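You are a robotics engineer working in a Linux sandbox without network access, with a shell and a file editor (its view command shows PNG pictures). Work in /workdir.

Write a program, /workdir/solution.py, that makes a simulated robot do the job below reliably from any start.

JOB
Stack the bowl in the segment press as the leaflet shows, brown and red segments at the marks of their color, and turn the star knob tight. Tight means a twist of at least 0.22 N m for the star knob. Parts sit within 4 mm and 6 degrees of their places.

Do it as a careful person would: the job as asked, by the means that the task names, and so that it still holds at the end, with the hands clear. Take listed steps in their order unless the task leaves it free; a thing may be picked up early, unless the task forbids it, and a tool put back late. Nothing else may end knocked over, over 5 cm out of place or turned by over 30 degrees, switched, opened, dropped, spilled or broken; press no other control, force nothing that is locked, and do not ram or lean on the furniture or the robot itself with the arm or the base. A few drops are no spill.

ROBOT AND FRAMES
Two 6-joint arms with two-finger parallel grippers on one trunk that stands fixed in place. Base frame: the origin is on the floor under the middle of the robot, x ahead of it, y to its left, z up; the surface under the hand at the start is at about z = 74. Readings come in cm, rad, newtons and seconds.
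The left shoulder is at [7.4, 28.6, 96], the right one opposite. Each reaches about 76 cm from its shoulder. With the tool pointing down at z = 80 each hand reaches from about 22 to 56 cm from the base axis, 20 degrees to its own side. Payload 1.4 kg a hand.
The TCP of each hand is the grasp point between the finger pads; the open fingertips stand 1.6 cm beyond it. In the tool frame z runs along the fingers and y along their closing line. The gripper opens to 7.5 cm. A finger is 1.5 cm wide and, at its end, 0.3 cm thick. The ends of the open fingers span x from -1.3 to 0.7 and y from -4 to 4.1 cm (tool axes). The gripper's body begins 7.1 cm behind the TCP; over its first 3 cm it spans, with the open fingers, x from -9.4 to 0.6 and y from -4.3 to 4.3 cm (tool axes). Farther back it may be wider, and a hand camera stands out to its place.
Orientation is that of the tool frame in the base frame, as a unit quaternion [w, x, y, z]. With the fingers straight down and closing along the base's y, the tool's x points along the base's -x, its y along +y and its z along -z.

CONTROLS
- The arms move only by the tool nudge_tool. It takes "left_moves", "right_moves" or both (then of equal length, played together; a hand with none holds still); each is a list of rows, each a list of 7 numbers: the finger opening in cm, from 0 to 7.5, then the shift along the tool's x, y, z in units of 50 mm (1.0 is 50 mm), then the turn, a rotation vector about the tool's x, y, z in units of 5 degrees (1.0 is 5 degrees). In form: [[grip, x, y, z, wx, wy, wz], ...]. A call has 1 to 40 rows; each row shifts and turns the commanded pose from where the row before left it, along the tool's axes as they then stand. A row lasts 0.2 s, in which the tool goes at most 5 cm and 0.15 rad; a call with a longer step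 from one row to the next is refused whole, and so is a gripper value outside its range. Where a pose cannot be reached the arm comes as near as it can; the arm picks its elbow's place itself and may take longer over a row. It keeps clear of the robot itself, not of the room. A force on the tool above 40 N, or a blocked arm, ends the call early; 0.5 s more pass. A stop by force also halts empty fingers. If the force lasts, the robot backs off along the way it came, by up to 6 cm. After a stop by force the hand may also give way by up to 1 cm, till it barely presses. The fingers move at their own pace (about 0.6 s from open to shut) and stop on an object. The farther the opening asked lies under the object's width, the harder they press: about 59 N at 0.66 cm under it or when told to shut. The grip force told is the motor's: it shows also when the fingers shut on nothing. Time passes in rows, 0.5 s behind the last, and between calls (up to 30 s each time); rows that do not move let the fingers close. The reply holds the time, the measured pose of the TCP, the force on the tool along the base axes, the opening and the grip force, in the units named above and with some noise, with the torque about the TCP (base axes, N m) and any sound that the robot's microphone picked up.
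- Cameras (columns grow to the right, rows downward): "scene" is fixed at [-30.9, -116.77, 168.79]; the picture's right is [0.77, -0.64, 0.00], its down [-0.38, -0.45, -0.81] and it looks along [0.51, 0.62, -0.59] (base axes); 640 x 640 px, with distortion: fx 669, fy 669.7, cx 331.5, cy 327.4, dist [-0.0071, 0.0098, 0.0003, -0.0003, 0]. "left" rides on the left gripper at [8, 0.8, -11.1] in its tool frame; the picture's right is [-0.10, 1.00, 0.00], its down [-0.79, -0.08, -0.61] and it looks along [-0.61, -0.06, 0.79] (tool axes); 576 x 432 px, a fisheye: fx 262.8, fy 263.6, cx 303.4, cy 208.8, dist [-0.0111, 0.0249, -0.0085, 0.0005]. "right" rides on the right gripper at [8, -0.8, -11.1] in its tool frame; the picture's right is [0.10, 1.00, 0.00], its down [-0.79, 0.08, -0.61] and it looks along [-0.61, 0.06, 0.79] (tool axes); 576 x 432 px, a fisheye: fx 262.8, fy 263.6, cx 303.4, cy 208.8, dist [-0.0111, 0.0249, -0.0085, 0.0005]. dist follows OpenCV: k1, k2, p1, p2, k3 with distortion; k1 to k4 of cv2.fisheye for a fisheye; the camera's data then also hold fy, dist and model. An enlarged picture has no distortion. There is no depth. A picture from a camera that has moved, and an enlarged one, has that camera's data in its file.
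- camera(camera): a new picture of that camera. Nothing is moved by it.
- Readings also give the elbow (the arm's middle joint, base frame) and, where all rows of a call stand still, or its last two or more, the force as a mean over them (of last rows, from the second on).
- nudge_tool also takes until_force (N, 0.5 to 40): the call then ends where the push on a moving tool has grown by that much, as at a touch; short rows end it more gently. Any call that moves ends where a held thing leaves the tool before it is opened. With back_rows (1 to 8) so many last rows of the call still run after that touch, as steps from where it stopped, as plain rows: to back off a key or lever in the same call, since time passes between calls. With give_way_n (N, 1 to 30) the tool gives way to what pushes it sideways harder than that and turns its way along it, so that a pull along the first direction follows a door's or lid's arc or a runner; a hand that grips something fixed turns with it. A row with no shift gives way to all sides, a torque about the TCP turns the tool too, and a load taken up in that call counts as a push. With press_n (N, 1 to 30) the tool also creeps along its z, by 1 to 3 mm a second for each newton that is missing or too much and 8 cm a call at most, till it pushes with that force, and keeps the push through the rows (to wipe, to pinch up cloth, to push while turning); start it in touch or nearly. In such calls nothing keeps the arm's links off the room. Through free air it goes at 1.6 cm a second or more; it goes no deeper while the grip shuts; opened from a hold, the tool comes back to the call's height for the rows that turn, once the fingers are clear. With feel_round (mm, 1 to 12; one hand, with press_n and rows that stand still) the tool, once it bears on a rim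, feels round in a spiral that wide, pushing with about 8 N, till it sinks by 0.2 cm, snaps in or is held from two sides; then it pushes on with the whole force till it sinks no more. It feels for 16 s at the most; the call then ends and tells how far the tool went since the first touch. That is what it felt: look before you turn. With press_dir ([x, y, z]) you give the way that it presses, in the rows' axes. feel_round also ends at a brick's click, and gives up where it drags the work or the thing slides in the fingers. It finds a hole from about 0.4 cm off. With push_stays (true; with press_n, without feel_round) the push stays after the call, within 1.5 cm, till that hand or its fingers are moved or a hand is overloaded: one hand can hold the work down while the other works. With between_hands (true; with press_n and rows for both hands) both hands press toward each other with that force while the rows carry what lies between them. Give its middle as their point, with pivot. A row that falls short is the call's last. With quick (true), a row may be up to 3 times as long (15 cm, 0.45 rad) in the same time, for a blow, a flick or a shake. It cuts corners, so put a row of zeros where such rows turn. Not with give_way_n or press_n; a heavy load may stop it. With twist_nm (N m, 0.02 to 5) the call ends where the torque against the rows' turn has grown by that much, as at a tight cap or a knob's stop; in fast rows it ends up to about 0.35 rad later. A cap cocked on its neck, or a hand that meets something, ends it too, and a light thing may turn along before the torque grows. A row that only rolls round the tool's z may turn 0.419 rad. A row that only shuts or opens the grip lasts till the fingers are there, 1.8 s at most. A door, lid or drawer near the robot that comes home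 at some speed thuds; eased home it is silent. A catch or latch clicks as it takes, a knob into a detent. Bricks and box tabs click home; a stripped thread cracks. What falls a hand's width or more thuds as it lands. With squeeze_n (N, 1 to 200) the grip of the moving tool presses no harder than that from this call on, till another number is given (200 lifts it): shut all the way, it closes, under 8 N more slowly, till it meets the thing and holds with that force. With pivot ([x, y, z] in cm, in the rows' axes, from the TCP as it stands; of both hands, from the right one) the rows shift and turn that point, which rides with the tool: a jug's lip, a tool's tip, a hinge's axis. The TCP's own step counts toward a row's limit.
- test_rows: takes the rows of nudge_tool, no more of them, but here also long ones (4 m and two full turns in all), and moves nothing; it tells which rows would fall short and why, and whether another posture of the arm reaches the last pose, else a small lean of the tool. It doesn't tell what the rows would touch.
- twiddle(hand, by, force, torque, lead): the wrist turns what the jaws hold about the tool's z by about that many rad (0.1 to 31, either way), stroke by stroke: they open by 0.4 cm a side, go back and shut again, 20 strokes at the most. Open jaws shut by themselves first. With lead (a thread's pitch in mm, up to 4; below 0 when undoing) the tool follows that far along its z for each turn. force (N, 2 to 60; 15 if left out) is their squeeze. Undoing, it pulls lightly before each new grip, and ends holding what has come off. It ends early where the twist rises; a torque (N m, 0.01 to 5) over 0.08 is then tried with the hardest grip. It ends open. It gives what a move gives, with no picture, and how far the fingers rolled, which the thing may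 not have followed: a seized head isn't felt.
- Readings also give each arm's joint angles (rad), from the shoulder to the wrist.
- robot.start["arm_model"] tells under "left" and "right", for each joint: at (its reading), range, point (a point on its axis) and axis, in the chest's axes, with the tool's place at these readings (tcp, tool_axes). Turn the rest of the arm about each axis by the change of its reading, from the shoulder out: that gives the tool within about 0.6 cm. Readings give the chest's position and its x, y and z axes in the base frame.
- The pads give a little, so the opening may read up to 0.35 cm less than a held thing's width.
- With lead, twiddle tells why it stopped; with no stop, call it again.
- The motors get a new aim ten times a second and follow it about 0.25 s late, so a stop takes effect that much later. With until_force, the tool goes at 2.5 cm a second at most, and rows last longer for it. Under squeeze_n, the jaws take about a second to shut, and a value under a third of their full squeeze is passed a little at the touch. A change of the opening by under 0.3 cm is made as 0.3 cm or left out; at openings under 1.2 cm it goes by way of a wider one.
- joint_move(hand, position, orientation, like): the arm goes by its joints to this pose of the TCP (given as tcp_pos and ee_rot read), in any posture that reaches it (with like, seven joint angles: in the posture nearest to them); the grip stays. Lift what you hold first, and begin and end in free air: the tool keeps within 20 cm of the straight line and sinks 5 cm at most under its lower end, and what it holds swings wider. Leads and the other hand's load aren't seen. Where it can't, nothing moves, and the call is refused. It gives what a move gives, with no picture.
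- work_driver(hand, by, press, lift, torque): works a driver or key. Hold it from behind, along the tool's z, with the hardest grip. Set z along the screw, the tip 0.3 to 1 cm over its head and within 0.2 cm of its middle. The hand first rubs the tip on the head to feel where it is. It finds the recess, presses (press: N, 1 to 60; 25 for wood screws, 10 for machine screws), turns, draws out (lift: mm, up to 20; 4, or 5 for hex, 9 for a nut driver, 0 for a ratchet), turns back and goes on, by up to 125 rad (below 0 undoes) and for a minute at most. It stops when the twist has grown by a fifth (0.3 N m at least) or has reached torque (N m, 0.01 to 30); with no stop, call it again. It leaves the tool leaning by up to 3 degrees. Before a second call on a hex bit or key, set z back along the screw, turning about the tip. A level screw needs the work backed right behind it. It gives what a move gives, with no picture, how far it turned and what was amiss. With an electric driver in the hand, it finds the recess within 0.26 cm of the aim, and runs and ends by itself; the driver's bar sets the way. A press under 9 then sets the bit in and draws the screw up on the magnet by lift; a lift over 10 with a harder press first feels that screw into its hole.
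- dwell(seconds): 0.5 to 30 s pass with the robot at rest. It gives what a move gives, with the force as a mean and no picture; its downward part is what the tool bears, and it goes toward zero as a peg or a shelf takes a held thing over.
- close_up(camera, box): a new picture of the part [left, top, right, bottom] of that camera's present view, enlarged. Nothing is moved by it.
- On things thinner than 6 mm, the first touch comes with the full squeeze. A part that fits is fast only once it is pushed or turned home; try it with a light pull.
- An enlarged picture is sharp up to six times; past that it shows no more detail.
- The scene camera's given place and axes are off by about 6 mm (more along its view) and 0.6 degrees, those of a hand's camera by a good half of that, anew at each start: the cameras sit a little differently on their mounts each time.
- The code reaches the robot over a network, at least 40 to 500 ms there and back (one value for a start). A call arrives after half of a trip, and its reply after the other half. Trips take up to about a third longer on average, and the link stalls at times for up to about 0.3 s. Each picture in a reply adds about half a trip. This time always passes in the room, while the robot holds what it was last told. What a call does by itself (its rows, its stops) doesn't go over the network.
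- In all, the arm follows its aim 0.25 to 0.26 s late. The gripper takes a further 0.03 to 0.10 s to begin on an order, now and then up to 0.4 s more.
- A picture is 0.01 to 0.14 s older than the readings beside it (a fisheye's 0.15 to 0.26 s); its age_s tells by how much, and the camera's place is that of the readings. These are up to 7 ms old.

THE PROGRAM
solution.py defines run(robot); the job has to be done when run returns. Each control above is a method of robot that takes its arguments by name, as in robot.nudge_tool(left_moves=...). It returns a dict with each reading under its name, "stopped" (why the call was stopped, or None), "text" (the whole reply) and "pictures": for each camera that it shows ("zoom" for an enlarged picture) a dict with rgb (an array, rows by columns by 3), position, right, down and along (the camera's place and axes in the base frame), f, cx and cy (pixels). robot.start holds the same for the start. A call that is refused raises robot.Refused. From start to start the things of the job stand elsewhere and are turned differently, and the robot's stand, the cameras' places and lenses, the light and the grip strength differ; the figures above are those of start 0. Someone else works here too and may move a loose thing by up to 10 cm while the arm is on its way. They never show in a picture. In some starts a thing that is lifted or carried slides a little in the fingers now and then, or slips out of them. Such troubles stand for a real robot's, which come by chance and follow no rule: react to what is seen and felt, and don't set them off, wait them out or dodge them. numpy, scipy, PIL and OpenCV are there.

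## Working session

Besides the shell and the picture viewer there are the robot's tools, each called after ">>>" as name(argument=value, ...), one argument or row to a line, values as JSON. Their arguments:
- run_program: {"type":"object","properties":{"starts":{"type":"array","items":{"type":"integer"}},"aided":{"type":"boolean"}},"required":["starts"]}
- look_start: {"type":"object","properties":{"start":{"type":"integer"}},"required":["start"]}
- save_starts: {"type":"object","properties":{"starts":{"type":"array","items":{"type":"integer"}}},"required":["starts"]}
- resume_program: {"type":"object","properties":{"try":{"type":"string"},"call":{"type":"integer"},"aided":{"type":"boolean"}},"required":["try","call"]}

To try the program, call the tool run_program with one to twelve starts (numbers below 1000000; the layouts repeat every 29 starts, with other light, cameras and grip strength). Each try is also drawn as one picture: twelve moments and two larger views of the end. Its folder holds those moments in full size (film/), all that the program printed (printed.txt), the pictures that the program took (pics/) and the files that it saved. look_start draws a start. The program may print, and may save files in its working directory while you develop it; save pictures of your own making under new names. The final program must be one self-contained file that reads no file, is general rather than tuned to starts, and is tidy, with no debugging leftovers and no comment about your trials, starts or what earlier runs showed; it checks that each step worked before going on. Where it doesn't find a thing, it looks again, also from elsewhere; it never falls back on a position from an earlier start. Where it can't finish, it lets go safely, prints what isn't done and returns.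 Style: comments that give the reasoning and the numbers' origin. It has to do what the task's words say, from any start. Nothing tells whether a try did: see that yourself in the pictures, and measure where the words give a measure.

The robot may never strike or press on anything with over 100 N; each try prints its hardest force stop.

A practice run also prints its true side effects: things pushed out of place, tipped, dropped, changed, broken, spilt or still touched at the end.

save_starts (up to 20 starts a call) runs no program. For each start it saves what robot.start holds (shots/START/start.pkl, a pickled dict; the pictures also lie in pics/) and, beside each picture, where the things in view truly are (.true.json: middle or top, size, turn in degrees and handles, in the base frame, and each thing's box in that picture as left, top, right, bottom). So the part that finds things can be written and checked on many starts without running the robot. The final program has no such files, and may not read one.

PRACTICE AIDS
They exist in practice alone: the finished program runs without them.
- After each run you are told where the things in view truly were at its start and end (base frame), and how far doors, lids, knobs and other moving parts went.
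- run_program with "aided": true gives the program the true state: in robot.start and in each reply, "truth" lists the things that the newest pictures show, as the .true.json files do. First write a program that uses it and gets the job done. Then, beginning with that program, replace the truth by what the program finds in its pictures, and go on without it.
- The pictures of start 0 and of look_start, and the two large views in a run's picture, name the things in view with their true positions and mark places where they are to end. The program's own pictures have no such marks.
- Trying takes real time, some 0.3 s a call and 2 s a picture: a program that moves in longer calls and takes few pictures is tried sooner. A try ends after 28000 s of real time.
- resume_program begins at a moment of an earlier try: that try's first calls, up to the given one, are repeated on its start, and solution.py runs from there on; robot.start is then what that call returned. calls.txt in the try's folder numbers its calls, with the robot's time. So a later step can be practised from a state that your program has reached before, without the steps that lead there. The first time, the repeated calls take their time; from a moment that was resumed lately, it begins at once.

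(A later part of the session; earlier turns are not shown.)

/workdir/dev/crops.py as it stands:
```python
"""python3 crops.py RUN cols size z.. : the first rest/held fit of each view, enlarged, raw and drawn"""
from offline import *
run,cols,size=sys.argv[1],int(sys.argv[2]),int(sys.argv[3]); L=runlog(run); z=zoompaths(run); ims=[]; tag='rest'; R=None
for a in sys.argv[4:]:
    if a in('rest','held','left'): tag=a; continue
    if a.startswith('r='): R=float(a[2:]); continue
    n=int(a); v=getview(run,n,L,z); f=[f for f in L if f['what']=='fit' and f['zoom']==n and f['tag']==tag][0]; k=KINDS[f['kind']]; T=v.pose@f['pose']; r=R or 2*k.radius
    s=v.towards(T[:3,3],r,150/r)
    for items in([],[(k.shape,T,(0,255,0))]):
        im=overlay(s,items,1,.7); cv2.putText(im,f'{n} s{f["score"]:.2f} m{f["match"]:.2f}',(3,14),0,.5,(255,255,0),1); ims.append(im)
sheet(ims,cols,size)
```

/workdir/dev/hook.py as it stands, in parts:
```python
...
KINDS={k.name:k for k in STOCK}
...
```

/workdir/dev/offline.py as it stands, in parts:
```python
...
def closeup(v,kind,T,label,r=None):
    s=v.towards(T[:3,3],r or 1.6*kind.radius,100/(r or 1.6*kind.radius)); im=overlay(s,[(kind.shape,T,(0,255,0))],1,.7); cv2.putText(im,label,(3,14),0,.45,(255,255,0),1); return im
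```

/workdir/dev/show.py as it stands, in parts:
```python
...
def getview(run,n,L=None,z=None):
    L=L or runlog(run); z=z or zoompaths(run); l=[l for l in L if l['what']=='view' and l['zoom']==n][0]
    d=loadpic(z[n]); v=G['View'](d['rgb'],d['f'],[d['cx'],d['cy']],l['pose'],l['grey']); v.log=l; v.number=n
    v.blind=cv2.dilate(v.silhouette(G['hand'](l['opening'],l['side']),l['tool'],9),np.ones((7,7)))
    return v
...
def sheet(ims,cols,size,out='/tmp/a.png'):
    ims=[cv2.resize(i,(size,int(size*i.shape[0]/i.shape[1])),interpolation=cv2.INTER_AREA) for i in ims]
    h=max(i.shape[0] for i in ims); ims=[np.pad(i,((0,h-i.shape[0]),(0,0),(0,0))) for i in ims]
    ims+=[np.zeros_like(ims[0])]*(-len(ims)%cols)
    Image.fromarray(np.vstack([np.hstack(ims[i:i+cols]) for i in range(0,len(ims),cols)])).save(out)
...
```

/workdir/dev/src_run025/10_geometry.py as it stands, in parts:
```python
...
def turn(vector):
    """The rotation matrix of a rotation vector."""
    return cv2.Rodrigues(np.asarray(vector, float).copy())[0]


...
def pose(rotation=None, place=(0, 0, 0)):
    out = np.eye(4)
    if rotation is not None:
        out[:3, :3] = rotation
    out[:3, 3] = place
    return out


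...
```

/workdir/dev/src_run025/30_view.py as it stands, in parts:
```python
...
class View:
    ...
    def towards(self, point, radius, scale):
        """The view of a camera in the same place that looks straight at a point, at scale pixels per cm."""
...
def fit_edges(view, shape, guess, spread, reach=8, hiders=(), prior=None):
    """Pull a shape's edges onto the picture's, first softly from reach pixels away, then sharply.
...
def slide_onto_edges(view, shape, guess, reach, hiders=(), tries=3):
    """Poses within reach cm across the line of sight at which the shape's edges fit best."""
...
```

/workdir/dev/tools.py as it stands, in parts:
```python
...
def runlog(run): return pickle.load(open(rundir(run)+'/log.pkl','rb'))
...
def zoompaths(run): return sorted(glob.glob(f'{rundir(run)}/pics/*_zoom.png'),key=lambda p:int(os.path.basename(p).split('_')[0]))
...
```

View /tmp/a.png

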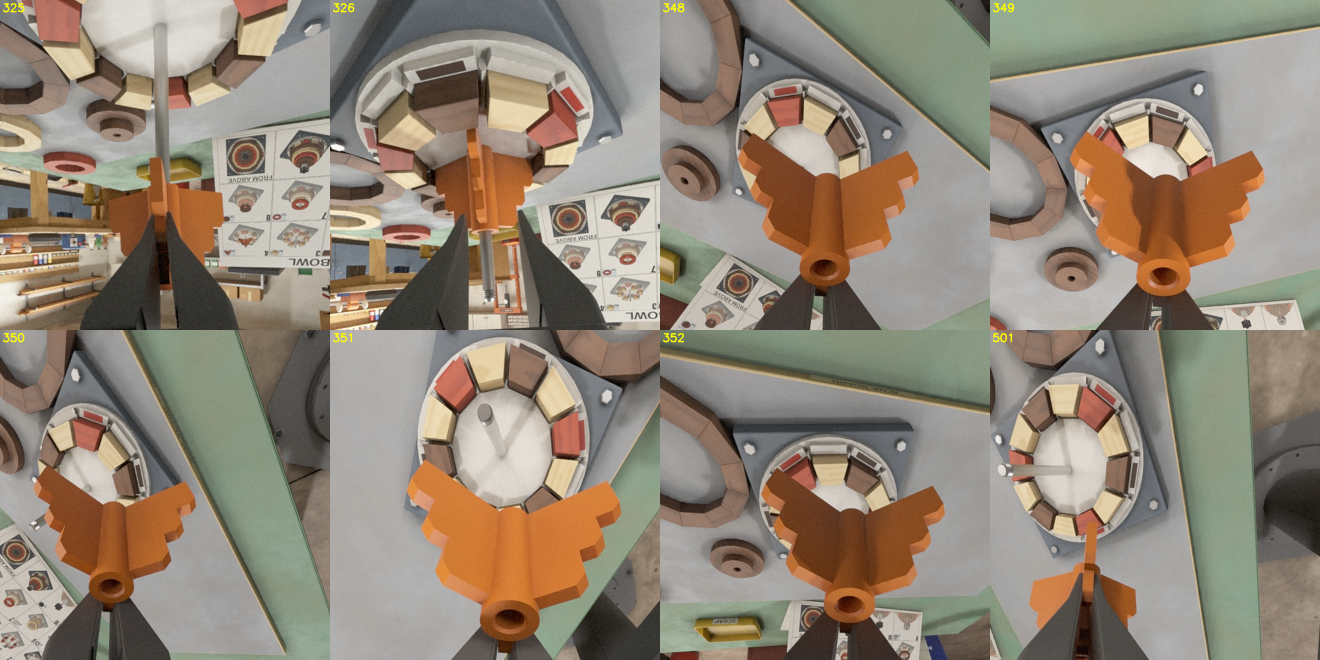

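```bash
cd /workdir/dev; sed -n '/^class Outline/,$p' src/30_view.py; sed -n 1,28p src/35_press.py
```

```text
class Outline:
    """The edge points of a posed shape that a view shows, with their normals in the picture."""

    def __init__(self, view, shape, T, hiders=(), most=700):
        index, outer = shape.visible(carry(inverse(T), view.eye))
        keep = view.shows(view.project(carry(T, shape.points[index])))
        for solids, where in hiders:
            back = inverse(where)
            keep &= ~solids.hides(carry(back @ T, shape.points[index]), carry(back, view.eye), 0.03)
        stride = int(keep.sum()) // most + 1
        self.index, self.outer = index[keep][::stride], outer[keep][::stride]
        self.points = carry(T, shape.points[self.index])
        self.pixels = view.project(self.points)
        along = shape.along[self.index] @ T[:3, :3].T
        self.normals = unit(view.project(self.points + 0.01 * along) - self.pixels)[:, ::-1] * [1, -1]
        # The points of an edge that runs along the line of sight crowd together, so they count for less.
        self.weights = np.linalg.norm(np.cross(along, unit(self.points - view.eye)), axis=1) + 0.01
        self.view, self.origin = view, T[:3, 3]

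    def __len__(self):
        return len(self.index)

    def jacobian(self):
        """How far each point moves along its normal for a step of the shape (see nudged)."""
        view = self.view
        local = (self.points - view.eye) @ view.pose[:3, :3]
        outward = -(self.normals * local[:, :2]).sum(1) / local[:, 2]
        push = (view.f / local[:, 2:] * np.c_[self.normals, outward]) @ view.pose[:3, :3].T
        return np.c_[push, np.cross(self.points - self.origin, push)]

    def edges(self, reach):
        """The picture's edges on each normal: their offsets in pixels, and weights from 0 to 1."""
        offsets = np.arange(-reach - 1, reach + 2)
        pixels = self.pixels[:, None] + offsets[None, :, None] * self.normals[:, None]
        along = 2.0 * (self.normals[:, ::-1] * [1, -1])[:, None]
        strength = sum(self.view.contrast(pixels + k * along, self.normals[:, None]) for k in (-1, 0, 1)) / 3
        before, here, after = strength[:, :-2], strength[:, 1:-1], strength[:, 2:]
        peak = (here > before) & (here >= after) & self.view.shows(pixels[:, 1:-1])
        fine = 0.5 * (before - after) / np.minimum(before - 2 * here + after, -1e-6)
        # After the blur, a step of 10 % in tone rises by 0.025 a pixel; grain stays under half of that.
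        return offsets[1:-1] + np.clip(fine, -0.5, 0.5), peak * here ** 2 / (here ** 2 + 0.02 ** 2) * (here > 0.006)


class Fit:
    """A pose found in a picture. match is the share of the visible edge points that lie on an edge."""

    def __init__(self, T, match=0.0, count=0, information=None):
        self.pose, self.match, self.count, self.information = T, match, count, information
        self.score = 0.0


def fit_edges(view, shape, guess, spread, reach=8, hiders=(), prior=None):
    """Pull a shape's edges onto the picture's, first softly from reach pixels away, then sharply.

    spread (six values, as a step) tells how far the pose may be from prior, which is guess unless given.
    """
    T, prior = guess, guess if prior is None else prior
    stiffness = np.diag(1 / np.square(spread)) if np.ndim(spread) == 1 else np.linalg.inv(spread)
    widths = np.geomspace(max(reach / 2, 1.2), 0.9, 3 if reach < 8 else 4)
    for width in widths:
        outline = Outline(view, shape, T, hiders)
        if len(outline) < 12:
            return Fit(guess)
        offsets, weights = outline.edges(int(2.5 * width) + 2)
        J, step, pull = outline.jacobian(), np.zeros(6), gap(T, prior)
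        # Neighbouring points share their errors, so all of them count as 40 independent ones at the most.
        share = min(1.0, 40 / len(outline)) / width ** 2
        for _ in range(8):
            near = weights * np.exp(-0.5 * ((offsets - (J @ step)[:, None]) / width) ** 2)
            total = near.sum(1)
            target = (near * offsets).sum(1) / np.maximum(total, 1e-9)
            trust = share * outline.weights * total / (total + 0.25)
            information = J.T @ (trust[:, None] * J)
            step = np.linalg.solve(information + stiffness, J.T @ (trust * target) + stiffness @ pull)
        T = nudged(T, step)
    hits = (weights * (np.abs(offsets - (J @ step)[:, None]) < 1.6)).max(1)
    # One long edge fits almost anywhere, so the direction that fits worst counts as well.
    ways = np.round(np.arctan2(*outline.normals.T) / (np.pi / 4)) % 4
    shares = [outline.weights * (ways == way) / outline.weights.sum() for way in range(4)]
    worst = min(hits @ share / share.sum() for share in shares if share.sum() > 0.1)
    return Fit(T, float(0.6 * hits @ sum(shares) + 0.4 * worst), len(outline), information)


def edge_scores(outline, shifts, width):
    """The share of an outline that lies on the picture's edges, for each shift in pixels."""
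    sectors = np.round(np.arctan2(outline.normals[:, 1], outline.normals[:, 0]) / (np.pi / 8)).astype(int) % 8
    scores = np.zeros(len(shifts))
    for sector in np.unique(sectors):
        where = (outline.pixels[sectors == sector][:, None] + shifts).astype(np.float32)
        scores += cv2.remap(outline.view.edge_map(sector, width), where, None, cv2.INTER_NEAREST).sum(0)
    return scores / max(len(outline), 1)


def square_grid(reach, step):
    line = step * np.arange(-(reach // step), reach // step + 1)
    return np.stack(np.meshgrid(line, line), -1).reshape(-1, 2)


def swung(view, T, pixels):
    """T moved across the line of sight by so many pixels."""
    centre = view.project(T[:3, 3])
    return pose(T[:3, :3], view.eye + view.rays(centre + pixels) * norm(T[:3, 3] - view.eye))


def slide_onto_edges(view, shape, guess, reach, hiders=(), tries=3):
    """Poses within reach cm across the line of sight at which the shape's edges fit best."""
    pixel_reach = reach * view.scale(guess[:3, 3])
    step = max(2, int(pixel_reach / 25))
    shifts = square_grid(pixel_reach, step)
    scores = edge_scores(Outline(view, shape, guess, hiders, most=220), shifts, step // 2 * 2 + 3)
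    found = []
    for _ in range(tries):
        best = shifts[scores.argmax()]
        scores[np.linalg.norm(shifts - best, axis=1) < max(8, pixel_reach / 6)] = -1
        found.append(swung(view, guess, best))
    return found
# ---------------------------------------------------------------------------------------------
# The press. Its origin is on the board under the rod, its x points at a red mark. The sizes of
# the press and of the parts are measured from enlarged pictures of them.
# ---------------------------------------------------------------------------------------------
TABLE, BOARD = 74.0, 75.5
BASE_TOP, FLOOR, BOSS_TOP, FENCE_TOP, DIVIDER_TOP, ROD_TOP = 1.96, 2.6, 3.0, 3.21, 3.5, 15.8
POCKETS = 30 * DEG * np.arange(12)  # marks alternate with plain pockets: red, plain, brown, plain
FLOOR_MARK, FENCE_MARK = rectangle(5.96, 7.34, -1.0, 1.0), rectangle(8.18, 8.74, -1.3, 1.3)


def press_shape():
    base, plate, rod = rectangle(-9.5, 9.5, -9.5, 9.5), regular(9.39, 36), regular(0.487, 16)
    boss, fence = regular(5.38 / np.cos(15 * DEG), 12, 15 * DEG), rectangle(8.02, 8.89, -1.93, 1.93)
    edges = painted(base, BASE_TOP) + painted(plate, FLOOR) + painted(boss, BOSS_TOP)
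    edges += [e for e in prism_edges(rod, BOSS_TOP + 0.3, ROD_TOP - 1.0) if e[4]]
    solids = [prism_corners(base, 0, BASE_TOP), prism_corners(regular(9.39, 12), BASE_TOP, FLOOR),
              prism_corners(boss, FLOOR, BOSS_TOP), prism_corners(regular(0.487, 8), BOSS_TOP, ROD_TOP)]
    for number, angle in enumerate(POCKETS):
        T = spin(Z * angle)
        edges += placed(T, painted(fence, FENCE_TOP))
        solids.append(carry(T, prism_corners(fence, FLOOR, FENCE_TOP)))
        solids.append(carry(T @ spin(Z * 15 * DEG), box(5.45, 8.55, -0.1, 0.1, FLOOR, DIVIDER_TOP - 0.05)))
        if number % 2 == 0:
            edges += placed(T, painted(FLOOR_MARK, FLOOR + 0.01) + painted(FENCE_MARK, FENCE_TOP + 0.01))
    for x, y in rectangle(-8.25, 8.25, -8.25, 8.25):
        edges += placed(shift([x, y, 0]), painted(regular(0.6, 6), 2.36))
    return Shape(edges, solids)
```

```bash
cd /workdir; grep -n "edge_scores" dev/src/*.py | cut -c1-170; sed -n '/def edge_map/,/^$/p' dev/src/30_view.py; for r in runs/025_*; do echo "== $r: $(grep -c PLAN $r/trace.txt) plans, $(grep -c stall $r/trace.txt) stalls"; grep -E 'HUNT|SLIPPED|PICK FAILED|REVIEW|SET ASIDE|NO ROUTE|NOT SEEN|HOOK|!!|knob at' $r/trace.txt | grep -v 'torque grew' | cut -c1-150 | head -$([ $r = runs/025_start75 ] && echo 0 || echo 12); done
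```

```text
dev/src/30_view.py:210:def edge_scores(outline, shifts, width):
dev/src/30_view.py:236:    scores = edge_scores(Outline(view, shape, guess, hiders, most=220), shifts, step // 2 * 2 + 3)
dev/src/38_find.py:211:            scores = edge_scores(Outline(small, kind.shape, T, most=90), shifts, 3)
    def edge_map(self, sector, width):
        """From 0 to 1, whether an edge with one of eight directions passes within about width pixels."""
        if (sector, width) not in self.maps:
            nx, ny = float(np.cos(sector * np.pi / 8)), float(np.sin(sector * np.pi / 8))
            dx, dy = self.slopes
            power = np.maximum(np.square(dx * nx + dy * ny).sum(-1) - 2 * np.square(dy * nx - dx * ny).sum(-1), 0)
            strength = np.where(self.blind > 0, 0.3, power / (power + 0.03 ** 2)).astype(np.float32)
            self.maps[sector, width] = cv2.blur(cv2.dilate(strength, np.ones((width, width))), (width, width))
        return self.maps[sector, width]

== runs/025_start61: 30 plans, 35 stalls
 525.3 z93 PICK FAILED 4.2
 613.0 z109 PICK FAILED 4.2
 642.9 z115    !! nudge_tool left hand out of reach, approached as far as the arm can: row 2 (row 2: the arm would meet the robot's body; short by 0.4
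 648.7 z117    !! nudge_tool left hand out of reach, approached as far as the arm can: row 1 (row 1: the arm would meet the robot's body; short by 0.4
 672.7 z128    !! nudge_tool left hand out of reach, approached as far as the arm can: row 1 (row 1: the arm would meet the robot's body; short by 0.3
 681.4 z129    !! nudge_tool left hand out of reach, approached as far as the arm can: row 1 (row 1: the arm would meet the robot's body; short by 0.5
 684.4 z130    !! nudge_tool left hand out of reach, approached as far as the arm can: row 5 (row 5: the arm would meet the robot's body; short by 0.4
 710.7 z141    !! nudge_tool left hand out of reach, approached as far as the arm can: row 7 (row 7: the arm would meet the robot's body; short by 0.3
 716.6 z141    !! nudge_tool left hand out of reach, approached as far as the arm can: row 2 (row 2: the arm would meet the robot's body; short by 0.3
 719.8 z142    !! nudge_tool left hand out of reach, approached as far as the arm can: row 3 (row 3: the arm would meet the robot's body; short by 0.5
1958.8 z366 knob at [  0.   -0.5 162.7]
== runs/025_start63: 27 plans, 6 stalls
 879.3 z188    PRESS NOT SEEN
1538.7 z287 knob at [  0.1  -0.3 162.7]
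== runs/025_start64: 29 plans, 24 stalls
 985.2 z251 HOOK [ 66.4 -56.6  78.7] [ 0.5 -0.2 -0.8] [-8.2  3.6 -1. ]
 997.2 z251 REVIEW padauk ring
1483.4 z327 knob at [  0.2  -0.4 162.8]
== runs/025_start66: 31 plans, 77 stalls
1525.1 z380 HUNT spider [ 47.7 -20.8  82.3] False
1694.4 z421 REVIEW padauk ring
1736.1 z423 HOOK [ 68.7 -60.9  78.2] [ 0.7 -0.3 -0.6] [-6.2  6.5 -0.8]
1760.5 z423 REVIEW padauk ring
1839.9 z443    PRESS NOT SEEN
2342.6 z521 knob at [  0.2  -0.  162.5]
== runs/025_start68: 26 plans, 11 stalls
 413.3 z82 PICK FAILED 4.01
 779.2 z165 PICK FAILED 4.01
1058.0 z225 HOOK [ 67.4 -62.4  78.4] [ 0.7 -0.3 -0.7] [-3.5  8.3 -0.9]
1072.2 z225 REVIEW padauk ring
1542.7 z283 knob at [  0.4  -0.1 163.5]
== runs/025_start72: 22 plans, 10 stalls
 137.8 z22 PICK FAILED 4.21
 137.8 z22 HUNT walnut segment [25.8  4.3 76.4] False
1390.9 z266 knob at [  0.5  -0.3 161.7]
== runs/025_start75: 25 plans, 52 stalls
== runs/025_start76: 29 plans, 28 stalls
 402.5 z99 PICK FAILED 4.2
1780.1 z341 knob at [  0.2  -0.6 162.5]
== runs/025_start79: 34 plans, 52 stalls
 565.4 z158 PICK FAILED 4.03
 568.0 z159 PICK FAILED 4.03
1389.7 z371 PICK FAILED 6.07
1577.8 z427 SET ASIDE
1577.8 z427    !! nudge_tool stopped in row 8 (right hand): the force on the tool changed by as much as was asked; the commanded pose now lies on the 
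1595.0 z427    !! nudge_tool heard: thud
1598.2 z427 HUNT star knob [ 36.3 -21.5  93.1] False
2008.8 z463 knob at [ -0.   -0.3 162.4]
== runs/025_start82: 40 plans, 46 stalls
 397.3 z74 PICK FAILED 4.01
 517.5 z96 PICK FAILED 4.01
1441.9 z348 HOOK [ 74.3 -40.7  78.3] [ 0.8 -0.1 -0.6] [-8.8 -1.8 -0.8]
1458.8 z348 REVIEW padauk ring
1476.1 z350    !! nudge_tool stopped in row 11 (right hand): the held thing left the tool
1481.5 z350 SLIPPED 0.1 [ 66.6 -45.   81.9]
1484.9 z350 HUNT padauk ring [ 69.3 -41.9  81. ] False
1551.3 z364    PRESS NOT SEEN
1590.8 z373    PRESS NOT SEEN
1594.8 z375    PRESS NOT SEEN
1596.5 z376    PRESS NOT SEEN
1598.2 z377    PRESS NOT SEEN
== runs/025_start83: 30 plans, 49 stalls
 650.8 z189 PICK FAILED 4.2
1122.5 z324 PICK FAILED 2.4
1183.0 z338    !! nudge_tool stopped in row 8 (right hand): the held thing left the tool
1187.7 z338 SLIPPED 0.0 [ 38.7 -36.9  96.6]
1190.1 z338 HUNT walnut ring [ 32.5 -38.2  95.3] False
1293.7 z367 HOOK [ 62.5 -60.6  78.3] [ 0.5 -0.3 -0.8] [-7.9  4.3 -0.6]
1305.7 z367 REVIEW padauk ring
1836.6 z436 knob at [  0.   -0.1 162.1]
== runs/025_start84: 24 plans, 11 stalls
1121.8 z260 PICK FAILED 6.15
1527.1 z296 knob at [  0.2  -0.5 162.1]
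```

```bash
cd /workdir; f() { echo "== $1"; grep -vE ' (step|gate) ' runs/025_start$1/trace.txt | awk -v a=$2 -v b=$3 '$1>=a && $1<=b' | cut -c1-${4:-150}; }; f 79 1375 1690 | grep -v stall; f 72 100 175; f 66 1490 1560 | grep -v stall
```

```text
== 79
1376.0 z370    refit TARGET star knob [39.5 -3.2 77.2] 0.64 [ -5.8   9.   -6.6 -36.2  30.2  10.3]
1376.0 z370 PLAN [call 943] star knob [38.9 -2.3 76.5] t0 lean 0 pinch 0 right -> seat 0 effort 0 lean 0 cost 10 cpu 113 wall 1874
1389.7 z371    refit TARGET star knob [38.9 -2.3 76.5] 0.58 [  5.8  -3.7   6.5  -3.4 -46.7  -1.6]
1389.7 z371 PICK FAILED 6.07
1389.7 z371 PLAN [call 946] star knob [39.5 -2.7 77.2] t47 lean 42 pinch 1 right -> seat 0 effort 0 lean 5 cost 17 cpu 114 wall 1882
1394.5 z372    refit TARGET star knob [39.5 -2.7 77.2] 0.56 [ 4.6 -0.9  1.6  0.2 -0.6 -5.2]
1404.7 z373    held 0.41 338 [ 0.7 -0.6 -2.8 -1.1  6.   2.2] open 4.79
1415.5 z375    held 0.42 334 [ 1.5  0.1 -1.5 -2.9  1.6  0.8] open 4.79
1419.6 z376    held 0.36 332 [-0. -0. -0. -0.  0.  0.] open 4.79
1421.2 z377    held 0.38 332 [-0. -0.  0.  0.  0.  0.] open 4.75
1422.9 z378    held 0.37 332 [-0. -0.  0. -0. -0. -0.] open 4.79
1428.6 z379    held 0.32 331 [-0.  0. -0. -0.  0. -0.] open 4.75
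1428.6 z380    held 0.31 332 [-0.  0.  0. -0. -0. -0.] open 4.75
1428.6 z380 down [-3.  -0.5 -1.  -0.9  0.8 -0.3]
1442.2 z381    held 0.24 332 [-0.  0. -0. -0. -0. -0.] open 4.79
1442.2 z381 thread [  3.7   0.1  -3.1  -0.1  -0.3 -29.8]
1444.6 z381 pull [-0.3 -0.5  7.6  0.1  0.1 -0.4]
1452.0 z382    held 0.52 339 [ -0.2   1.4  -0.8  -7.  -10.2   0.5] open 4.79
1456.2 z383    held 0.5 332 [-0.  0. -0.  0.  0. -0.] open 4.75
1457.7 z384    held 0.48 332 [-0. -0.  0.  0. -0. -0.] open 4.75
1460.7 z386    held 0.46 332 [ 0. -0.  0.  0.  0. -0.] open 4.75
1462.1 z387    held 0.48 332 [ 0.  0. -0.  0. -0. -0.] open 4.75
1463.7 z388    held 0.44 331 [ 0. -0. -0. -0. -0. -0.] open 4.75
1463.7 z388 down [-2.8 -0.1 -1.   0.5  0.7 -0. ]
1475.1 z389    held 0.6 347 [ -0.3   1.1  -2.5  -6.8 -10.8  -1.9] open 4.72
1475.1 z389 thread [-0.1  3.2 -2.3  7.9  9.2 25.6]
1477.6 z389 pull [ 1.9 -1.7  8.  -0.  -0.1 -0.5]
1485.7 z390    held 0.71 345 [-0.   0.3 -0.3 -1.6 -1.7 -0.8] open 4.72
1501.8 z399 down [-0.3 -0.2 -1.8 -0.9 -0.1  0.1]
1514.9 z400    held 0.54 334 [-0.6  0.6 -1.7 -4.9  2.1  1.2] open 4.55
1514.9 z400 thread [ 2.6  3.5 -2.  -2.   3.4 26.4]
1517.6 z400 pull [ 1.  -1.7  6.5 -0.2 -3.3 -1.1]
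1525.5 z401    held 0.7 324 [ 0.1  0.2 -0.6 -2.1 -2.3 -0.5] open 4.55
1547.7 z413 down [ 1.  -0.8 -3.3  0.2  1.2 -0.4]
1576.0 z426 down [-2.3  3.1 -4.  -0.9  0.8 -0.1]
1577.8 z427    held 0.64 325 [ 0.1  0.  -0.1 -2.7  2.7 -1.8] open 4.55
1577.8 z427 REPLAN True
1577.8 z427   -> False
1577.8 z427 SET ASIDE
1577.8 z427    !! nudge_tool stopped in row 8 (right hand): the force on the tool changed by as much as was asked; the commanded pose now lies on the 
1595.0 z427    !! nudge_tool heard: thud
1598.2 z427 HUNT star knob [ 36.3 -21.5  93.1] False
1648.2 z436   -> [ 58.7 -19.7  77.2]
1648.2 z436 PLAN [call 1078] star knob [ 58.7 -19.7  77.2] t90 lean 19 pinch 5 right -> [33.3  2.5] t57 effort 2 lean 27 cost 37 cpu 162 wall 2280
1668.3 z437    refit TARGET star knob [ 58.7 -19.7  77.2] 0.79 [ 1.8 -7.6  6.2  1.5  0.2  1.9]
1678.2 z438    held 0.52 288 [-0.7 -0.4  0.1 -0.7  1.2 -2.4] open 4.52
1682.7 z439    held 0.48 283 [-0. -0. -0. -0.  0.  0.] open 4.52
1689.1 z440    refit TARGET star knob [33.2  2.3 77.2] 0.69 [ 1.1 -1.9 -4.   0.7 -0.9 -0.3]
1689.1 z440    level right -4.16 -4.11
1689.1 z440 PLAN [call 1113] star knob [33.3  2.1 76.8] t47 lean 42 pinch 1 right -> seat 0 effort 0 lean 5 cost 17 cpu 166 wall 2317
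== 72
 137.8 z22    refit TARGET walnut segment [25.8  4.3 76.4] 0.19 [ 21.3  30.    8.  -62.4 -67.5  46.4]
 137.8 z22 PICK FAILED 4.21
 137.8 z22 HUNT walnut segment [25.8  4.3 76.4] False
 151.8 z23   -> [28.   9.9 76.7]
 151.8 z23 PLAN [call 48] walnut segment [32.1  4.3 77. ] t1 lean 1 pinch 0 right -> seat 180 effort 0 lean 0 cost 10 cpu 42 wall 279
 165.5 z24    refit TARGET walnut segment [32.1  4.3 77. ] 0.97 [-0.7 -0.4  0.1  0.3 -0.3  0. ]
 165.5 z24    level right 3.46 2.53
 174.9 z25    held 0.88 122 [-1.   0.1 -0.6 -0.1  0.  -0. ] open 2.32
 174.9 z25    narrow right [32.1  4.3 82.7] [ 33.1 -31.5  85.1]
== 66
1490.2 z376 seat [  1.1  -0.8 -21.    0.5   0.5  -0.7] [-5.1  2.2 17.2]
1494.1 z377 LEFT spider [ 0.2  0.4  0.1  0.3  0.2 -1. ] 0.38 358
1501.3 z378 LEFT spider [ 0.1 -0.1  0.5  0.1 -0.1 -1.9] 0.24 306
1511.9 z379 LEFT spider [-0.2  0.3  0.6  0.2  0.2 -1. ] 0.23 314
1525.1 z380 LEFT spider [ 0.   0.1 -0.2 -0.2  0.2  0.1] 0.23 344
1525.1 z380 HUNT spider [ 47.7 -20.8  82.3] False
1537.7 z381   -> [ 47.5 -20.8  82.5]
1537.7 z381 PLAN [call 969] spider [ 47.5 -20.8  82.5] t0 lean 5 pinch 2 right -> seat 60 effort 0 lean 5 cost 17 cpu 103 wall 2054
1549.1 z382    refit TARGET spider [ 47.5 -20.8  82.5] 0.52 [ 0.3 -1.4 -2.7  0.   0.  -0.2]
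```

```bash
cd /workdir/dev; python3 crops.py 25_79 6 215 370 371 372 373 375 380 381 382 389 390 400 427 2>&1 | tail -3; sed -n '/^def knob/,/^$/p;/^KNOB/,/^$/p' src/37_parts.py
```

```text
    n=int(a); v=getview(run,n,L,z); f=[f for f in L if f['what']=='fit' and f['zoom']==n and f['tag']==tag][0]; k=KINDS[f['kind']]; T=v.pose@f['pose']; r=R or 2*k.radius
                                      ~~~~~~~~~~~~~~~~~~~~~~~~~~~~~~~~~~~~~~~~~~~~~~~~~~~~~~~~~~~~~~~~~~~~~^^^
IndexError: list index out of range
def knob_kind():
    """A hub under a core with six lobes. Black on black, only its outline and its top's rim can be seen."""
    hub, solids = cylinder(0.95, -1.45, -0.15, 16)
    edges = [e for e in hub if e[1][2] < -1.4 or e[4]] + painted(regular(1.5), 1.38)
    solids.append(prism_corners(regular(1.45, 12), -0.15, 1.45))
    lobe, (lobe_solid,) = cylinder(0.69, -0.15, 1.3, 16)
    for angle in POCKETS[::2]:
        T = spin(Z * angle) @ shift(X * 1.69)
        edges += placed(T, [e[:4] + (True,) for e in lobe if e[0][0] + e[1][0] > -0.5])
        solids.append(carry(T, lobe_solid))
    # It lies on its hub, on two lobes, on two lobes and the hub's rim, or on its top.
    rests = [-Z, polar(1, 30 * DEG), polar(0.734, 30 * DEG, -0.679), Z]
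    pinches = [(0.55 * Z, Y, 4.3, 0.7, 0), (0.55 * Z, X, 4.76, 0.7, 2)]
    return Kind("star knob", "black", Shape(edges, solids, 0.1), 6, False, rests, pinches, 10, 3)
```

```bash
cd /workdir/dev; python3 crops.py 25_79 3 215 rest 370 371 372 2>&1 | tail -3; cp /tmp/a.png /tmp/b.png; python3 crops.py 25_79 5 215 held 373 375 380 381 382 389 390 400 401 427 2>&1 | tail -3; python3 -c "
from PIL import Image
a,b=Image.open('/tmp/a.png'),Image.open('/tmp/b.png'); c=Image.new('RGB',(max(a.width,b.width),a.height+b.height)); c.paste(b,(0,0)); c.paste(a,(0,b.height)); c.save('/tmp/a.png'); print(c.size)"
```

```text
(1075, 1290)
```

View /tmp/a.png

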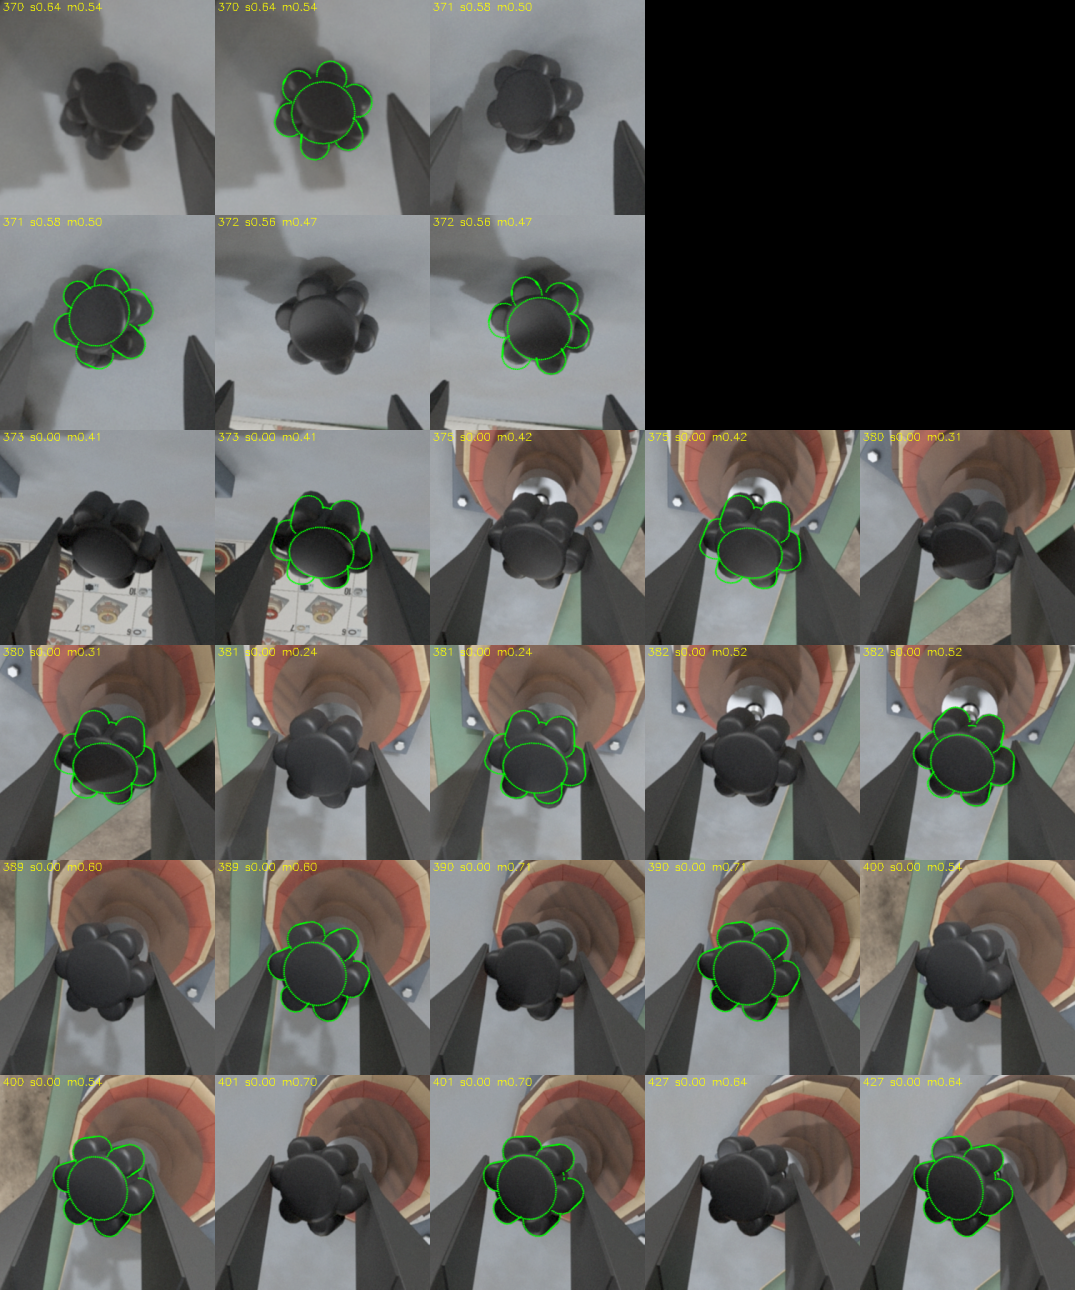

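```bash
cd /workdir/dev; sed -n '/^def orientations/,/^def discover/p' src/38_find.py | head -120; cat t_refit.py
```

```text
def orientations(kind, leaning, rests=None):
    """Poses on z = 0 in which the part may lie; leaning ones are tipped over an edge."""
    poses = []
    for down in kind.rests[:rests]:
        repeats = kind.folds if abs(down[2]) > 0.99 else 1 + kind.flips * (abs(down[0]) > 0.99)
        yaws = np.arange(0, 360 / repeats, min(15, 120 / repeats) * (1 + leaning)) if repeats else [0]
        poses += [kind.lying(down, yaw * DEG) for yaw in yaws]
    if leaning:
        tilt = np.arctan2(1.5, 1.1 * kind.radius)
        turned = [turn(polar(tilt, way)) @ T[:3, :3] for T in poses for way in POCKETS[::2]]
        poses = [pose(R, Z * kind.drop(R)) for R in turned]
    return poses


def search(view, kind, point, reach, bodies, ground, guesses=None):
    """The best fit of a part within reach of a point, from any rest or from the guessed poses.

    Outlines are compared in a small picture. Parts at the board's edge or on the press may lean.
    """
    small = view.towards(point, kind.radius + reach + 1.2, np.clip(45 / kind.radius, 9, 18))
    bodies = in_line(view, point, kind.radius + reach, bodies) + ground.hiders(view, point, kind.radius)
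    in_front = [(solids, T) for solids, T in bodies if solids is not PRESS.solids]
    others, scale = covered(small, in_front), small.scale(point)
    mask, rim = ground.colour(small, kind.colour)
    colour = np.where((small.blind > 0) | others | rim, 0.4, mask).astype(np.float32)
    uneven = abs(ground.outside(point)) < kind.radius or point[2] > BOARD + kind.half + 1.5

    def best_of(poses, tilt, tries=5):
        ranked = []
        for T in poses:
            silhouette, cut = small.silhouette(kind.solids, T), int(reach * scale)
            template = silhouette - 0.7 * band_round(silhouette, int(0.5 * scale)).astype(np.float32)
            fills = cv2.matchTemplate(colour, template[cut:-cut, cut:-cut], cv2.TM_CCORR) / silhouette.sum()
            shifts = np.subtract(cv2.minMaxLoc(fills)[3], cut) + square_grid(4, 2)
            shifts = square_grid(cut, 2) if kind is WASHER else shifts
            scores = edge_scores(Outline(small, kind.shape, T, most=90), shifts, 3)
            scores += 0.15 * fills[tuple((shifts + cut).T[::-1])] if kind is WASHER else fills.max()
            ranked.append((scores.max(), swung(small, T, shifts[scores.argmax()])))
        fits = []
        for _, T in sorted(ranked, key=lambda entry: -entry[0])[:tries]:
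            spread = [1.5, 1.5, 1.0 if uneven else 0.25, tilt, tilt, 0.3]
            if guesses is None and not uneven:
                T[:3, 3] = small.on_level(small.project(T[:3, 3]), ground.level(point) + kind.drop(T))
            if tilt > 0.1:
                T = fit_edges(small, kind.shape, T, spread, 9, bodies).pose
            fit = fit_edges(small, kind.shape, T, spread, 6, bodies)
            fit.score = rate(small, kind, fit, others, ground) * stability(kind, fit.pose, ground, bodies)
            fits.append(fit)
        return max(fits, key=lambda fit: fit.score), tilt

    def laid(poses):
        floor = max(ground.level(point), point[2] - kind.half - 1.0) if uneven else ground.level(point)
        return [pose(T[:3, :3], small.on_level(small.centre, floor + T[2, 3])) for T in poses]

    poses = guesses or laid(orientations(kind, False))
    fit, tilt = best_of(poses, 0.015)
    if uneven:
        # A free tilt always fits better, the more so if it can hide the washer's faint flank.
        loose, handicap = [best_of(poses, 0.2)], 0.7 if kind is WASHER else 0.2
        if guesses is None and max(fit.score, loose[0][0].score) < 0.85:
            loose.append(best_of(laid(orientations(kind, True)), 0.2, 12))
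        fit, tilt = max([(fit, tilt)] + loose, key=lambda entry: entry[0].score - handicap * entry[1])
    if fit.count and view.scale(point) > 1.2 * scale:
        spread = [1.5, 1.5, 1.0 if uneven else 0.25, tilt, tilt, 0.3]
        fine = fit_edges(view, kind.shape, fit.pose, spread, int(2.5 * view.scale(point) / scale), bodies)
        fit.pose, fit.information = fine.pose, fine.information
    return fit


def resting_point(view, pixel, kind, bodies, ground):
    """Where a part's middle is, if it shows at that pixel and rests on the ground or on a body."""
    points = view.on_level(np.tile(pixel, (60, 1)), np.linspace(BOARD + 14, TABLE, 60)[:, None])
    under = points - Z * kind.half
    borne = under[:, 2] <= ground.level(points) + 0.15
    for solids, T in bodies:
        borne |= solids.distance(carry(inverse(T), under)) < -0.05
    return points[borne.argmax()]


def seeds(view, kind, bodies, ground, anywhere):
    """Places in a view where a part may be that the bodies do not explain: (promise, point, reach).

    The press and its marks show many colours, so it is searched only if the part may be anywhere.
    """
    mask, rim = ground.colour(view, kind.colour)
    alike = [other.solids for other in STOCK if other.colour == kind.colour]
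    known = [(solids, T) for solids, T in bodies if not anywhere or solids in alike]
    free = ground.region(view, ground.holds) & (view.blind == 0) & ~covered(view, known, 0.5)
    masks = [mask & ~rim & free]
    if kind is WASHER:  # a sharp edge parts it from a patch of light beside it, and its hole is a dark spot
        masks.append(masks[0] & (np.hypot(*(slope[..., 0] for slope in view.slopes)) < 0.02))
        value, cm = view.smooth[..., 1], view.scale(view.on_level(np.full(2, view.size / 2), BOARD))
        kernel = cv2.getStructuringElement(cv2.MORPH_ELLIPSE, (int(np.clip(1.8 * cm, 9, 61)),) * 2)
        spots = (value < 0.45 * cv2.morphologyEx(value, cv2.MORPH_CLOSE, kernel)) & view.mask("grey") & free
        masks.append(cv2.dilate(cv2.morphologyEx(spots.astype(np.uint8), cv2.MORPH_OPEN, np.ones((3, 3))), kernel) > 0)
    border = cv2.dilate(np.pad(view.blind[2:-2, 2:-2], 2, constant_values=1), np.ones((5, 5))) > 0
    found = []
    for mask in masks:
        opened = cv2.morphologyEx(mask.astype(np.uint8), cv2.MORPH_OPEN, np.ones((3, 3)))
        _, labels, boxes, _ = cv2.connectedComponentsWithStats(opened)
        for label in 1 + np.flatnonzero(boxes[1:, 4] > 25):
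            x, y, width, height, area = boxes[label]
            point = resting_point(view, [x + width / 2, y + height / 2], kind, bodies if anywhere else [], ground)
            scale, cut = view.scale(point), label in labels[border]
            size = max(width, height) / scale / 2
            if size < 2.5 * kind.radius + 3 and area / scale ** 2 > 0.4 * kind.radius ** 2:
                promise = (0.4 if cut else 1) / norm(point - view.eye)
                found.append((promise, point, np.clip(size - 0.7 * kind.radius, 1.6, 5) + 2 * cut))
    return found


def discover(views, kind, bodies, ground, least=0.55, anywhere=False):
"""python3 t_refit.py RUN z:call .. : redo the target's refit from the state at that call"""
from offline import *
np.set_printoptions(suppress=True,linewidth=200,precision=2)
run=sys.argv[1]; L=runlog(run); z=zoompaths(run); ims=[]
for a in sys.argv[2:]:
    n,call=map(int,a.split(':')); job=world(run,call); v=getview(run,n,L,z)
    f=[f for f in L if f['what']=='fit' and f['zoom']==n and f['tag']=='rest'][0]; T=v.pose@f['pose']
    t=min((t for t in job.room.things if t.kind.name==f['kind'] and t.pose is not None),key=lambda t:norm(t.pose[:3,3]-T[:3,3]))
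    fit=job.refit(v,t,True); print(n,'was',t.pose[:3,3],-t.pose[2,:3],'old',round(f['score'],2),-T[2,:3],'new',round(fit.score,2),fit.pose[:3,3],-fit.pose[2,:3])
    ims.append(closeup(v,t.kind,fit.pose,f'{n} {fit.score:.2f}',4))
sheet(ims,5,240)
```

```bash
cd /workdir/dev; cat > t_free.py <<'E'
"""python3 t_free.py RUN tag z.. : exhaustive free-orientation fit"""
from offline import *
np.set_printoptions(suppress=True,linewidth=200,precision=2)
run,tag=sys.argv[1:3]; L=runlog(run); z=zoompaths(run); ims=[]; rng=np.random.default_rng(0)
for n in map(int,sys.argv[3:]):
    v=getview(run,n,L,z); f=[f for f in L if f['what']=='fit' and f['zoom']==n and f['tag']==tag][0]; T0=v.pose@f['pose']; k=KINDS[f['kind']]
    s=v.towards(T0[:3,3],5,18); fits=[]
    for i in range(150):
        R=turn(Z*rng.uniform(0,6.3))@turn(X*rng.uniform(0,1.1))@turn(Z*rng.uniform(0,1.05)); T=pose(R,T0[:3,3])
        T=slide_onto_edges(s,k.shape,T,1.0,(),1)[0]
        fits.append(fit_edges(s,k.shape,T,[1,1,.4,.3,.3,.3],9))
    fits=sorted(fits,key=lambda f:-f.match)[:5]; fits=sorted((fit_edges(v,k.shape,f.pose,[1,1,.4,.3,.3,.3],8) for f in fits),key=lambda f:-f.match)
    print(n,'old',round(f['match'],2),'axis',T0[:3,2],'down',-T0[2,:3])
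    for g in fits[:2]: print('   ',round(g.match,2),g.pose[:3,3],'axis',g.pose[:3,2],'down',-g.pose[2,:3],'phase',round(np.degrees(np.arctan2(-g.pose[2,1],-g.pose[2,0]))%60))
    ims.append(closeup(v,k,fits[0].pose,f'{n} {fits[0].match:.2f}',4))
sheet(ims,5,240)
E
python3 t_free.py 25_79 rest 370 371 372; grep -vE ' (step|gate|stall) ' ../runs/025_start79/trace.txt | grep -E 'knob' | awk '$1<1380' | cut -c1-170
```

```text
370 old 0.54 axis [ 0.01 -0.    1.  ] down [ 0. -0. -1.]
    0.71 [39.18 -2.18 76.87] axis [-0.66 -0.18  0.73] down [ 0.24 -0.64 -0.73] phase 51
    0.71 [39.18 -2.18 76.86] axis [-0.66 -0.18  0.73] down [-0.43 -0.53 -0.73] phase 51
371 old 0.5 axis [-0.73  0.06  0.69] down [ 0.63  0.37 -0.69]
    0.7 [39.36 -2.48 77.25] axis [-0.64 -0.23  0.74] down [-0.39 -0.55 -0.74] phase 54
    0.7 [39.36 -2.48 77.25] axis [-0.64 -0.23  0.74] down [-0.39 -0.55 -0.74] phase 54
372 old 0.47 axis [-0.72  0.13  0.68] down [ 0.64 -0.35 -0.68]
    0.78 [39.35 -2.34 77.45] axis [-0.58 -0.23  0.78] down [-0.35 -0.52 -0.78] phase 56
    0.78 [39.35 -2.34 77.45] axis [-0.58 -0.23  0.78] down [ 0.27 -0.56 -0.78] phase 56
1271.9 z361 PLAN [call 907] star knob [ 21.2 -65.4  75.5] t0 lean 35 pinch 1 right -> [39.3 -3.6] t80 effort 2 lean 45 cost 58 cpu 101 wall 1789
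1292.7 z362    refit TARGET star knob [ 21.2 -65.4  75.5] 0.74 [-14.2   2.6   5.9   0.5   0.2  -1.3]
1294.3 z363    refit TARGET star knob [ 19.8 -65.2  76.1] 0.77 [ 1.1 -0.2  1.2  1.2  0.6  0.2]
1322.8 z366    refit TARGET star knob [38.8 -3.4 77.6] 0.77 [ 0.2  0.4  2.5 -0.  -0.   3.7]
1322.8 z366 PLAN [call 926] star knob [38.8 -3.3 77.9] t90 lean 15 pinch 1 left -> [39.4 -3.5] t57 effort 2 lean 18 cost 30 cpu 111 wall 1837
1354.7 z367    refit TARGET star knob [38.8 -3.3 77.9] 0.68 [ 3.3 -2.6 -2.5 -0.3 -0.1 -1.5]
1376.0 z370    refit TARGET star knob [39.5 -3.2 77.2] 0.64 [ -5.8   9.   -6.6 -36.2  30.2  10.3]
1376.0 z370 PLAN [call 943] star knob [38.9 -2.3 76.5] t0 lean 0 pinch 0 right -> seat 0 effort 0 lean 0 cost 10 cpu 113 wall 1874
```

```bash
cd /workdir; f() { echo "== $1"; grep -vE ' (step|gate|stall) ' runs/025_start$1/trace.txt | awk -v a=$2 -v b=$3 '$1>=a && $1<=b' | cut -c1-${4:-135}; }; f 61 612 745 | grep -v '!!' | head -30; f 66 1425 1491; f 82 1458 1625; f 83 1140 1215
```

```text
== 61
 613.0 z109    refit TARGET maple segment [26.9 -4.7 76.6] 0.97 [ 0.7 -4.4  1.8 -0.1  0.1  0.1]
 613.0 z109 PICK FAILED 4.2
 613.0 z109 PLAN [call 307] maple segment [33.7 -2.6 76.6] t0 lean 0 pinch 0 left -> seat 30 effort 0 lean 0 cost 10 cpu 50 wall 748
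 618.5 z110    refit TARGET maple segment [33.7 -2.6 76.6] 0.97 [-0.7  1.9 -1.4  0.3  0.2 -0.3]
 627.4 z111    held 0.87 120 [-0.4 -0.2  1.   0.4  0.1 -0. ] open 2.3
 654.8 z120 down [ 0.2 -0.7 -8.  -0.5 -0.3 -0.2]
 693.7 z133 down [ 1.3 -1.2 -4.5 -0.3 -0.6  0.4]
 729.0 z146 down [ 0.2 -0.6 -5.9 -0.3  0.2  0.1]
== 66
1430.4 z352    held 0.83 293 [ 0.1 -0.5 -1.   0.4  0.4  0.8] open 0.55
1458.3 z366 down [-0.3 -0.2 -9.4 -0.5 -1.3  0.3]
1479.3 z374    held 0.82 291 [-1.5  0.1 -2.3 -0.1 -4.2 -0. ] open 0.55
1484.3 z375 down [ 1.9 -0.8  1.8 -0.2 -0.6 -0.1]
1490.2 z376 seat [  1.1  -0.8 -21.    0.5   0.5  -0.7] [-5.1  2.2 17.2]
== 82
1458.8 z348 REVIEW padauk ring
1462.0 z349    refit TARGET padauk ring [ 68.2 -42.3  75.6] 0.87 [ 17.8   2.7  11.8  -0.7 -10.4  -6.6]
1462.0 z349    level right 2.32 2.26
1462.0 z349 PLAN [call 888] padauk ring [ 70.  -42.   76.7] t1 lean 46 pinch 4 right -> seat 0 effort 0 lean 45 cost 24 cpu 119 wall 18
1468.9 z350    refit TARGET padauk ring [ 70.  -42.   76.7] 0.77 [-1.1 -1.  -0.7 -0.2  0.3 -0.2]
1476.1 z350    !! nudge_tool stopped in row 11 (right hand): the held thing left the tool
1481.5 z350 SLIPPED 0.1 [ 66.6 -45.   81.9]
1484.9 z350 HUNT padauk ring [ 69.3 -41.9  81. ] False
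1490.0 z351   -> [ 70.  -43.3  76.7]
1490.0 z351 PLAN [call 909] padauk ring [ 70.  -43.3  76.7] t0 lean 45 pinch 4 right -> seat 0 effort 0 lean 45 cost 24 cpu 121 wall 19
1495.2 z352    refit TARGET padauk ring [ 70.  -43.3  76.7] 0.78 [-0.4  1.8 -0.5 -0.1  0.   0.2]
1506.6 z353    held 0.72 293 [-2.5  0.2  0.8 -0.7 -0.6 -1.2] open 2.53
1523.7 z359 down [-0.1 -0.7 -0.7 -0.6 -0.5 -0.5]
1523.7 z360 seat [-0.2 -0.6 -1.5 -0.5 -0.5 -0.5] [-1.7  0.6  4.7]
1528.2 z361 LEFT padauk ring [ 1.3 -1.  -0.3  0.3  0.2  0.8] 0.91 340
1528.2 z361 PLAN [call 938] base disc [ 67.1 -14.8  77.2] t0 lean 40 pinch 0 right -> seat 0 effort 0 lean 40 cost 21 cpu 123 wall 1961
1533.8 z362    refit TARGET base disc [ 67.1 -14.8  77.2] 0.92 [-5.7 -8.8  1.8 -0.2  0.8 -0. ]
1533.8 z362    level right 4.02 4.0
1546.4 z363    held 0.67 289 [ 0.8 -0.  -0.  -0.2  0.3  0.1] open 4.56
1551.3 z364    PRESS NOT SEEN
1581.3 z370    held 0.59 289 [-0.   0.1 -0.  -0.2  0.2  0.2] open 4.56
1588.6 z371    press right 0.73 116 [-7.8 -0.6  2.5 -0.7  0.4  1.9]
1588.6 z372    press right 0.79 100 [-8.1 -0.6  2.5 -0.7  0.4  1.9]
1590.8 z373    PRESS NOT SEEN
1594.8 z375    PRESS NOT SEEN
1596.5 z376    PRESS NOT SEEN
1598.2 z377    PRESS NOT SEEN
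1599.8 z378    PRESS NOT SEEN
1608.4 z380    PRESS NOT SEEN
1608.4 z380 down [ 0.6  1.   0.7 -0.8  1.  -0. ]
1613.9 z381    PRESS NOT SEEN
1613.9 z381 seat [ 0.1  0.5 -1.5  0.1  0.4  0. ] [-0.1 -1.7  6. ]
1618.0 z382    PRESS NOT SEEN
1618.0 z382 LEFT base disc [-0.5  0.7 -1.7 -0.1 -0.4 -0. ] 0.8 302
1618.0 z382 PLAN [call 991] washer [ 33.9 -54.9  76.2] t1 lean 4 pinch 0 right -> seat 0 effort 0 lean 5 cost 10 cpu 127 wall 2108
== 83
1160.6 z334 down [-0.1 -0.7  1.1 -0.3 -0.2 -0.2]
1166.1 z335 seat [-0.   0.2  0.9 -0.2 -0.4  0.5] [1.6 1.8 6.1]
1169.9 z336 LEFT spider [ 0.1  0.5  0.6 -0.  -0.   0.2] 0.66 357
1169.9 z336 PLAN [call 839] walnut ring [ 31.9 -39.8  76.6] t1 lean 1 pinch 0 right -> seat 0 effort 0 lean 0 cost 10 cpu 94 wall 1645
1175.5 z337    refit TARGET walnut ring [ 31.9 -39.8  76.6] 0.81 [ 2.1 -4.1 -0.9 -0.6  0.1  0.8]
1183.0 z338    held 0.79 331 [-1.8  0.2  0.5 -0.3 -0.2 -1.8] open 2.45
1183.0 z338    !! nudge_tool stopped in row 8 (right hand): the held thing left the tool
1187.7 z338 SLIPPED 0.0 [ 38.7 -36.9  96.6]
1190.1 z338 HUNT walnut ring [ 32.5 -38.2  95.3] False
1194.2 z339   -> [ 41.2 -39.8  77.3]
1194.2 z339 PLAN [call 853] walnut ring [ 41.2 -39.8  77.3] t4 lean 4 pinch 0 right -> seat 0 effort 0 lean 0 cost 10 cpu 95 wall 1667
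1197.0 z340    refit TARGET walnut ring [ 41.2 -39.8  77.3] 0.62 [ 1.3  1.8  0.5  0.7 -1.5 -0.1]
1205.9 z341    held 0.82 330 [-3.2 -0.   1.2 -0.1  0.4 -1.3] open 2.38
```

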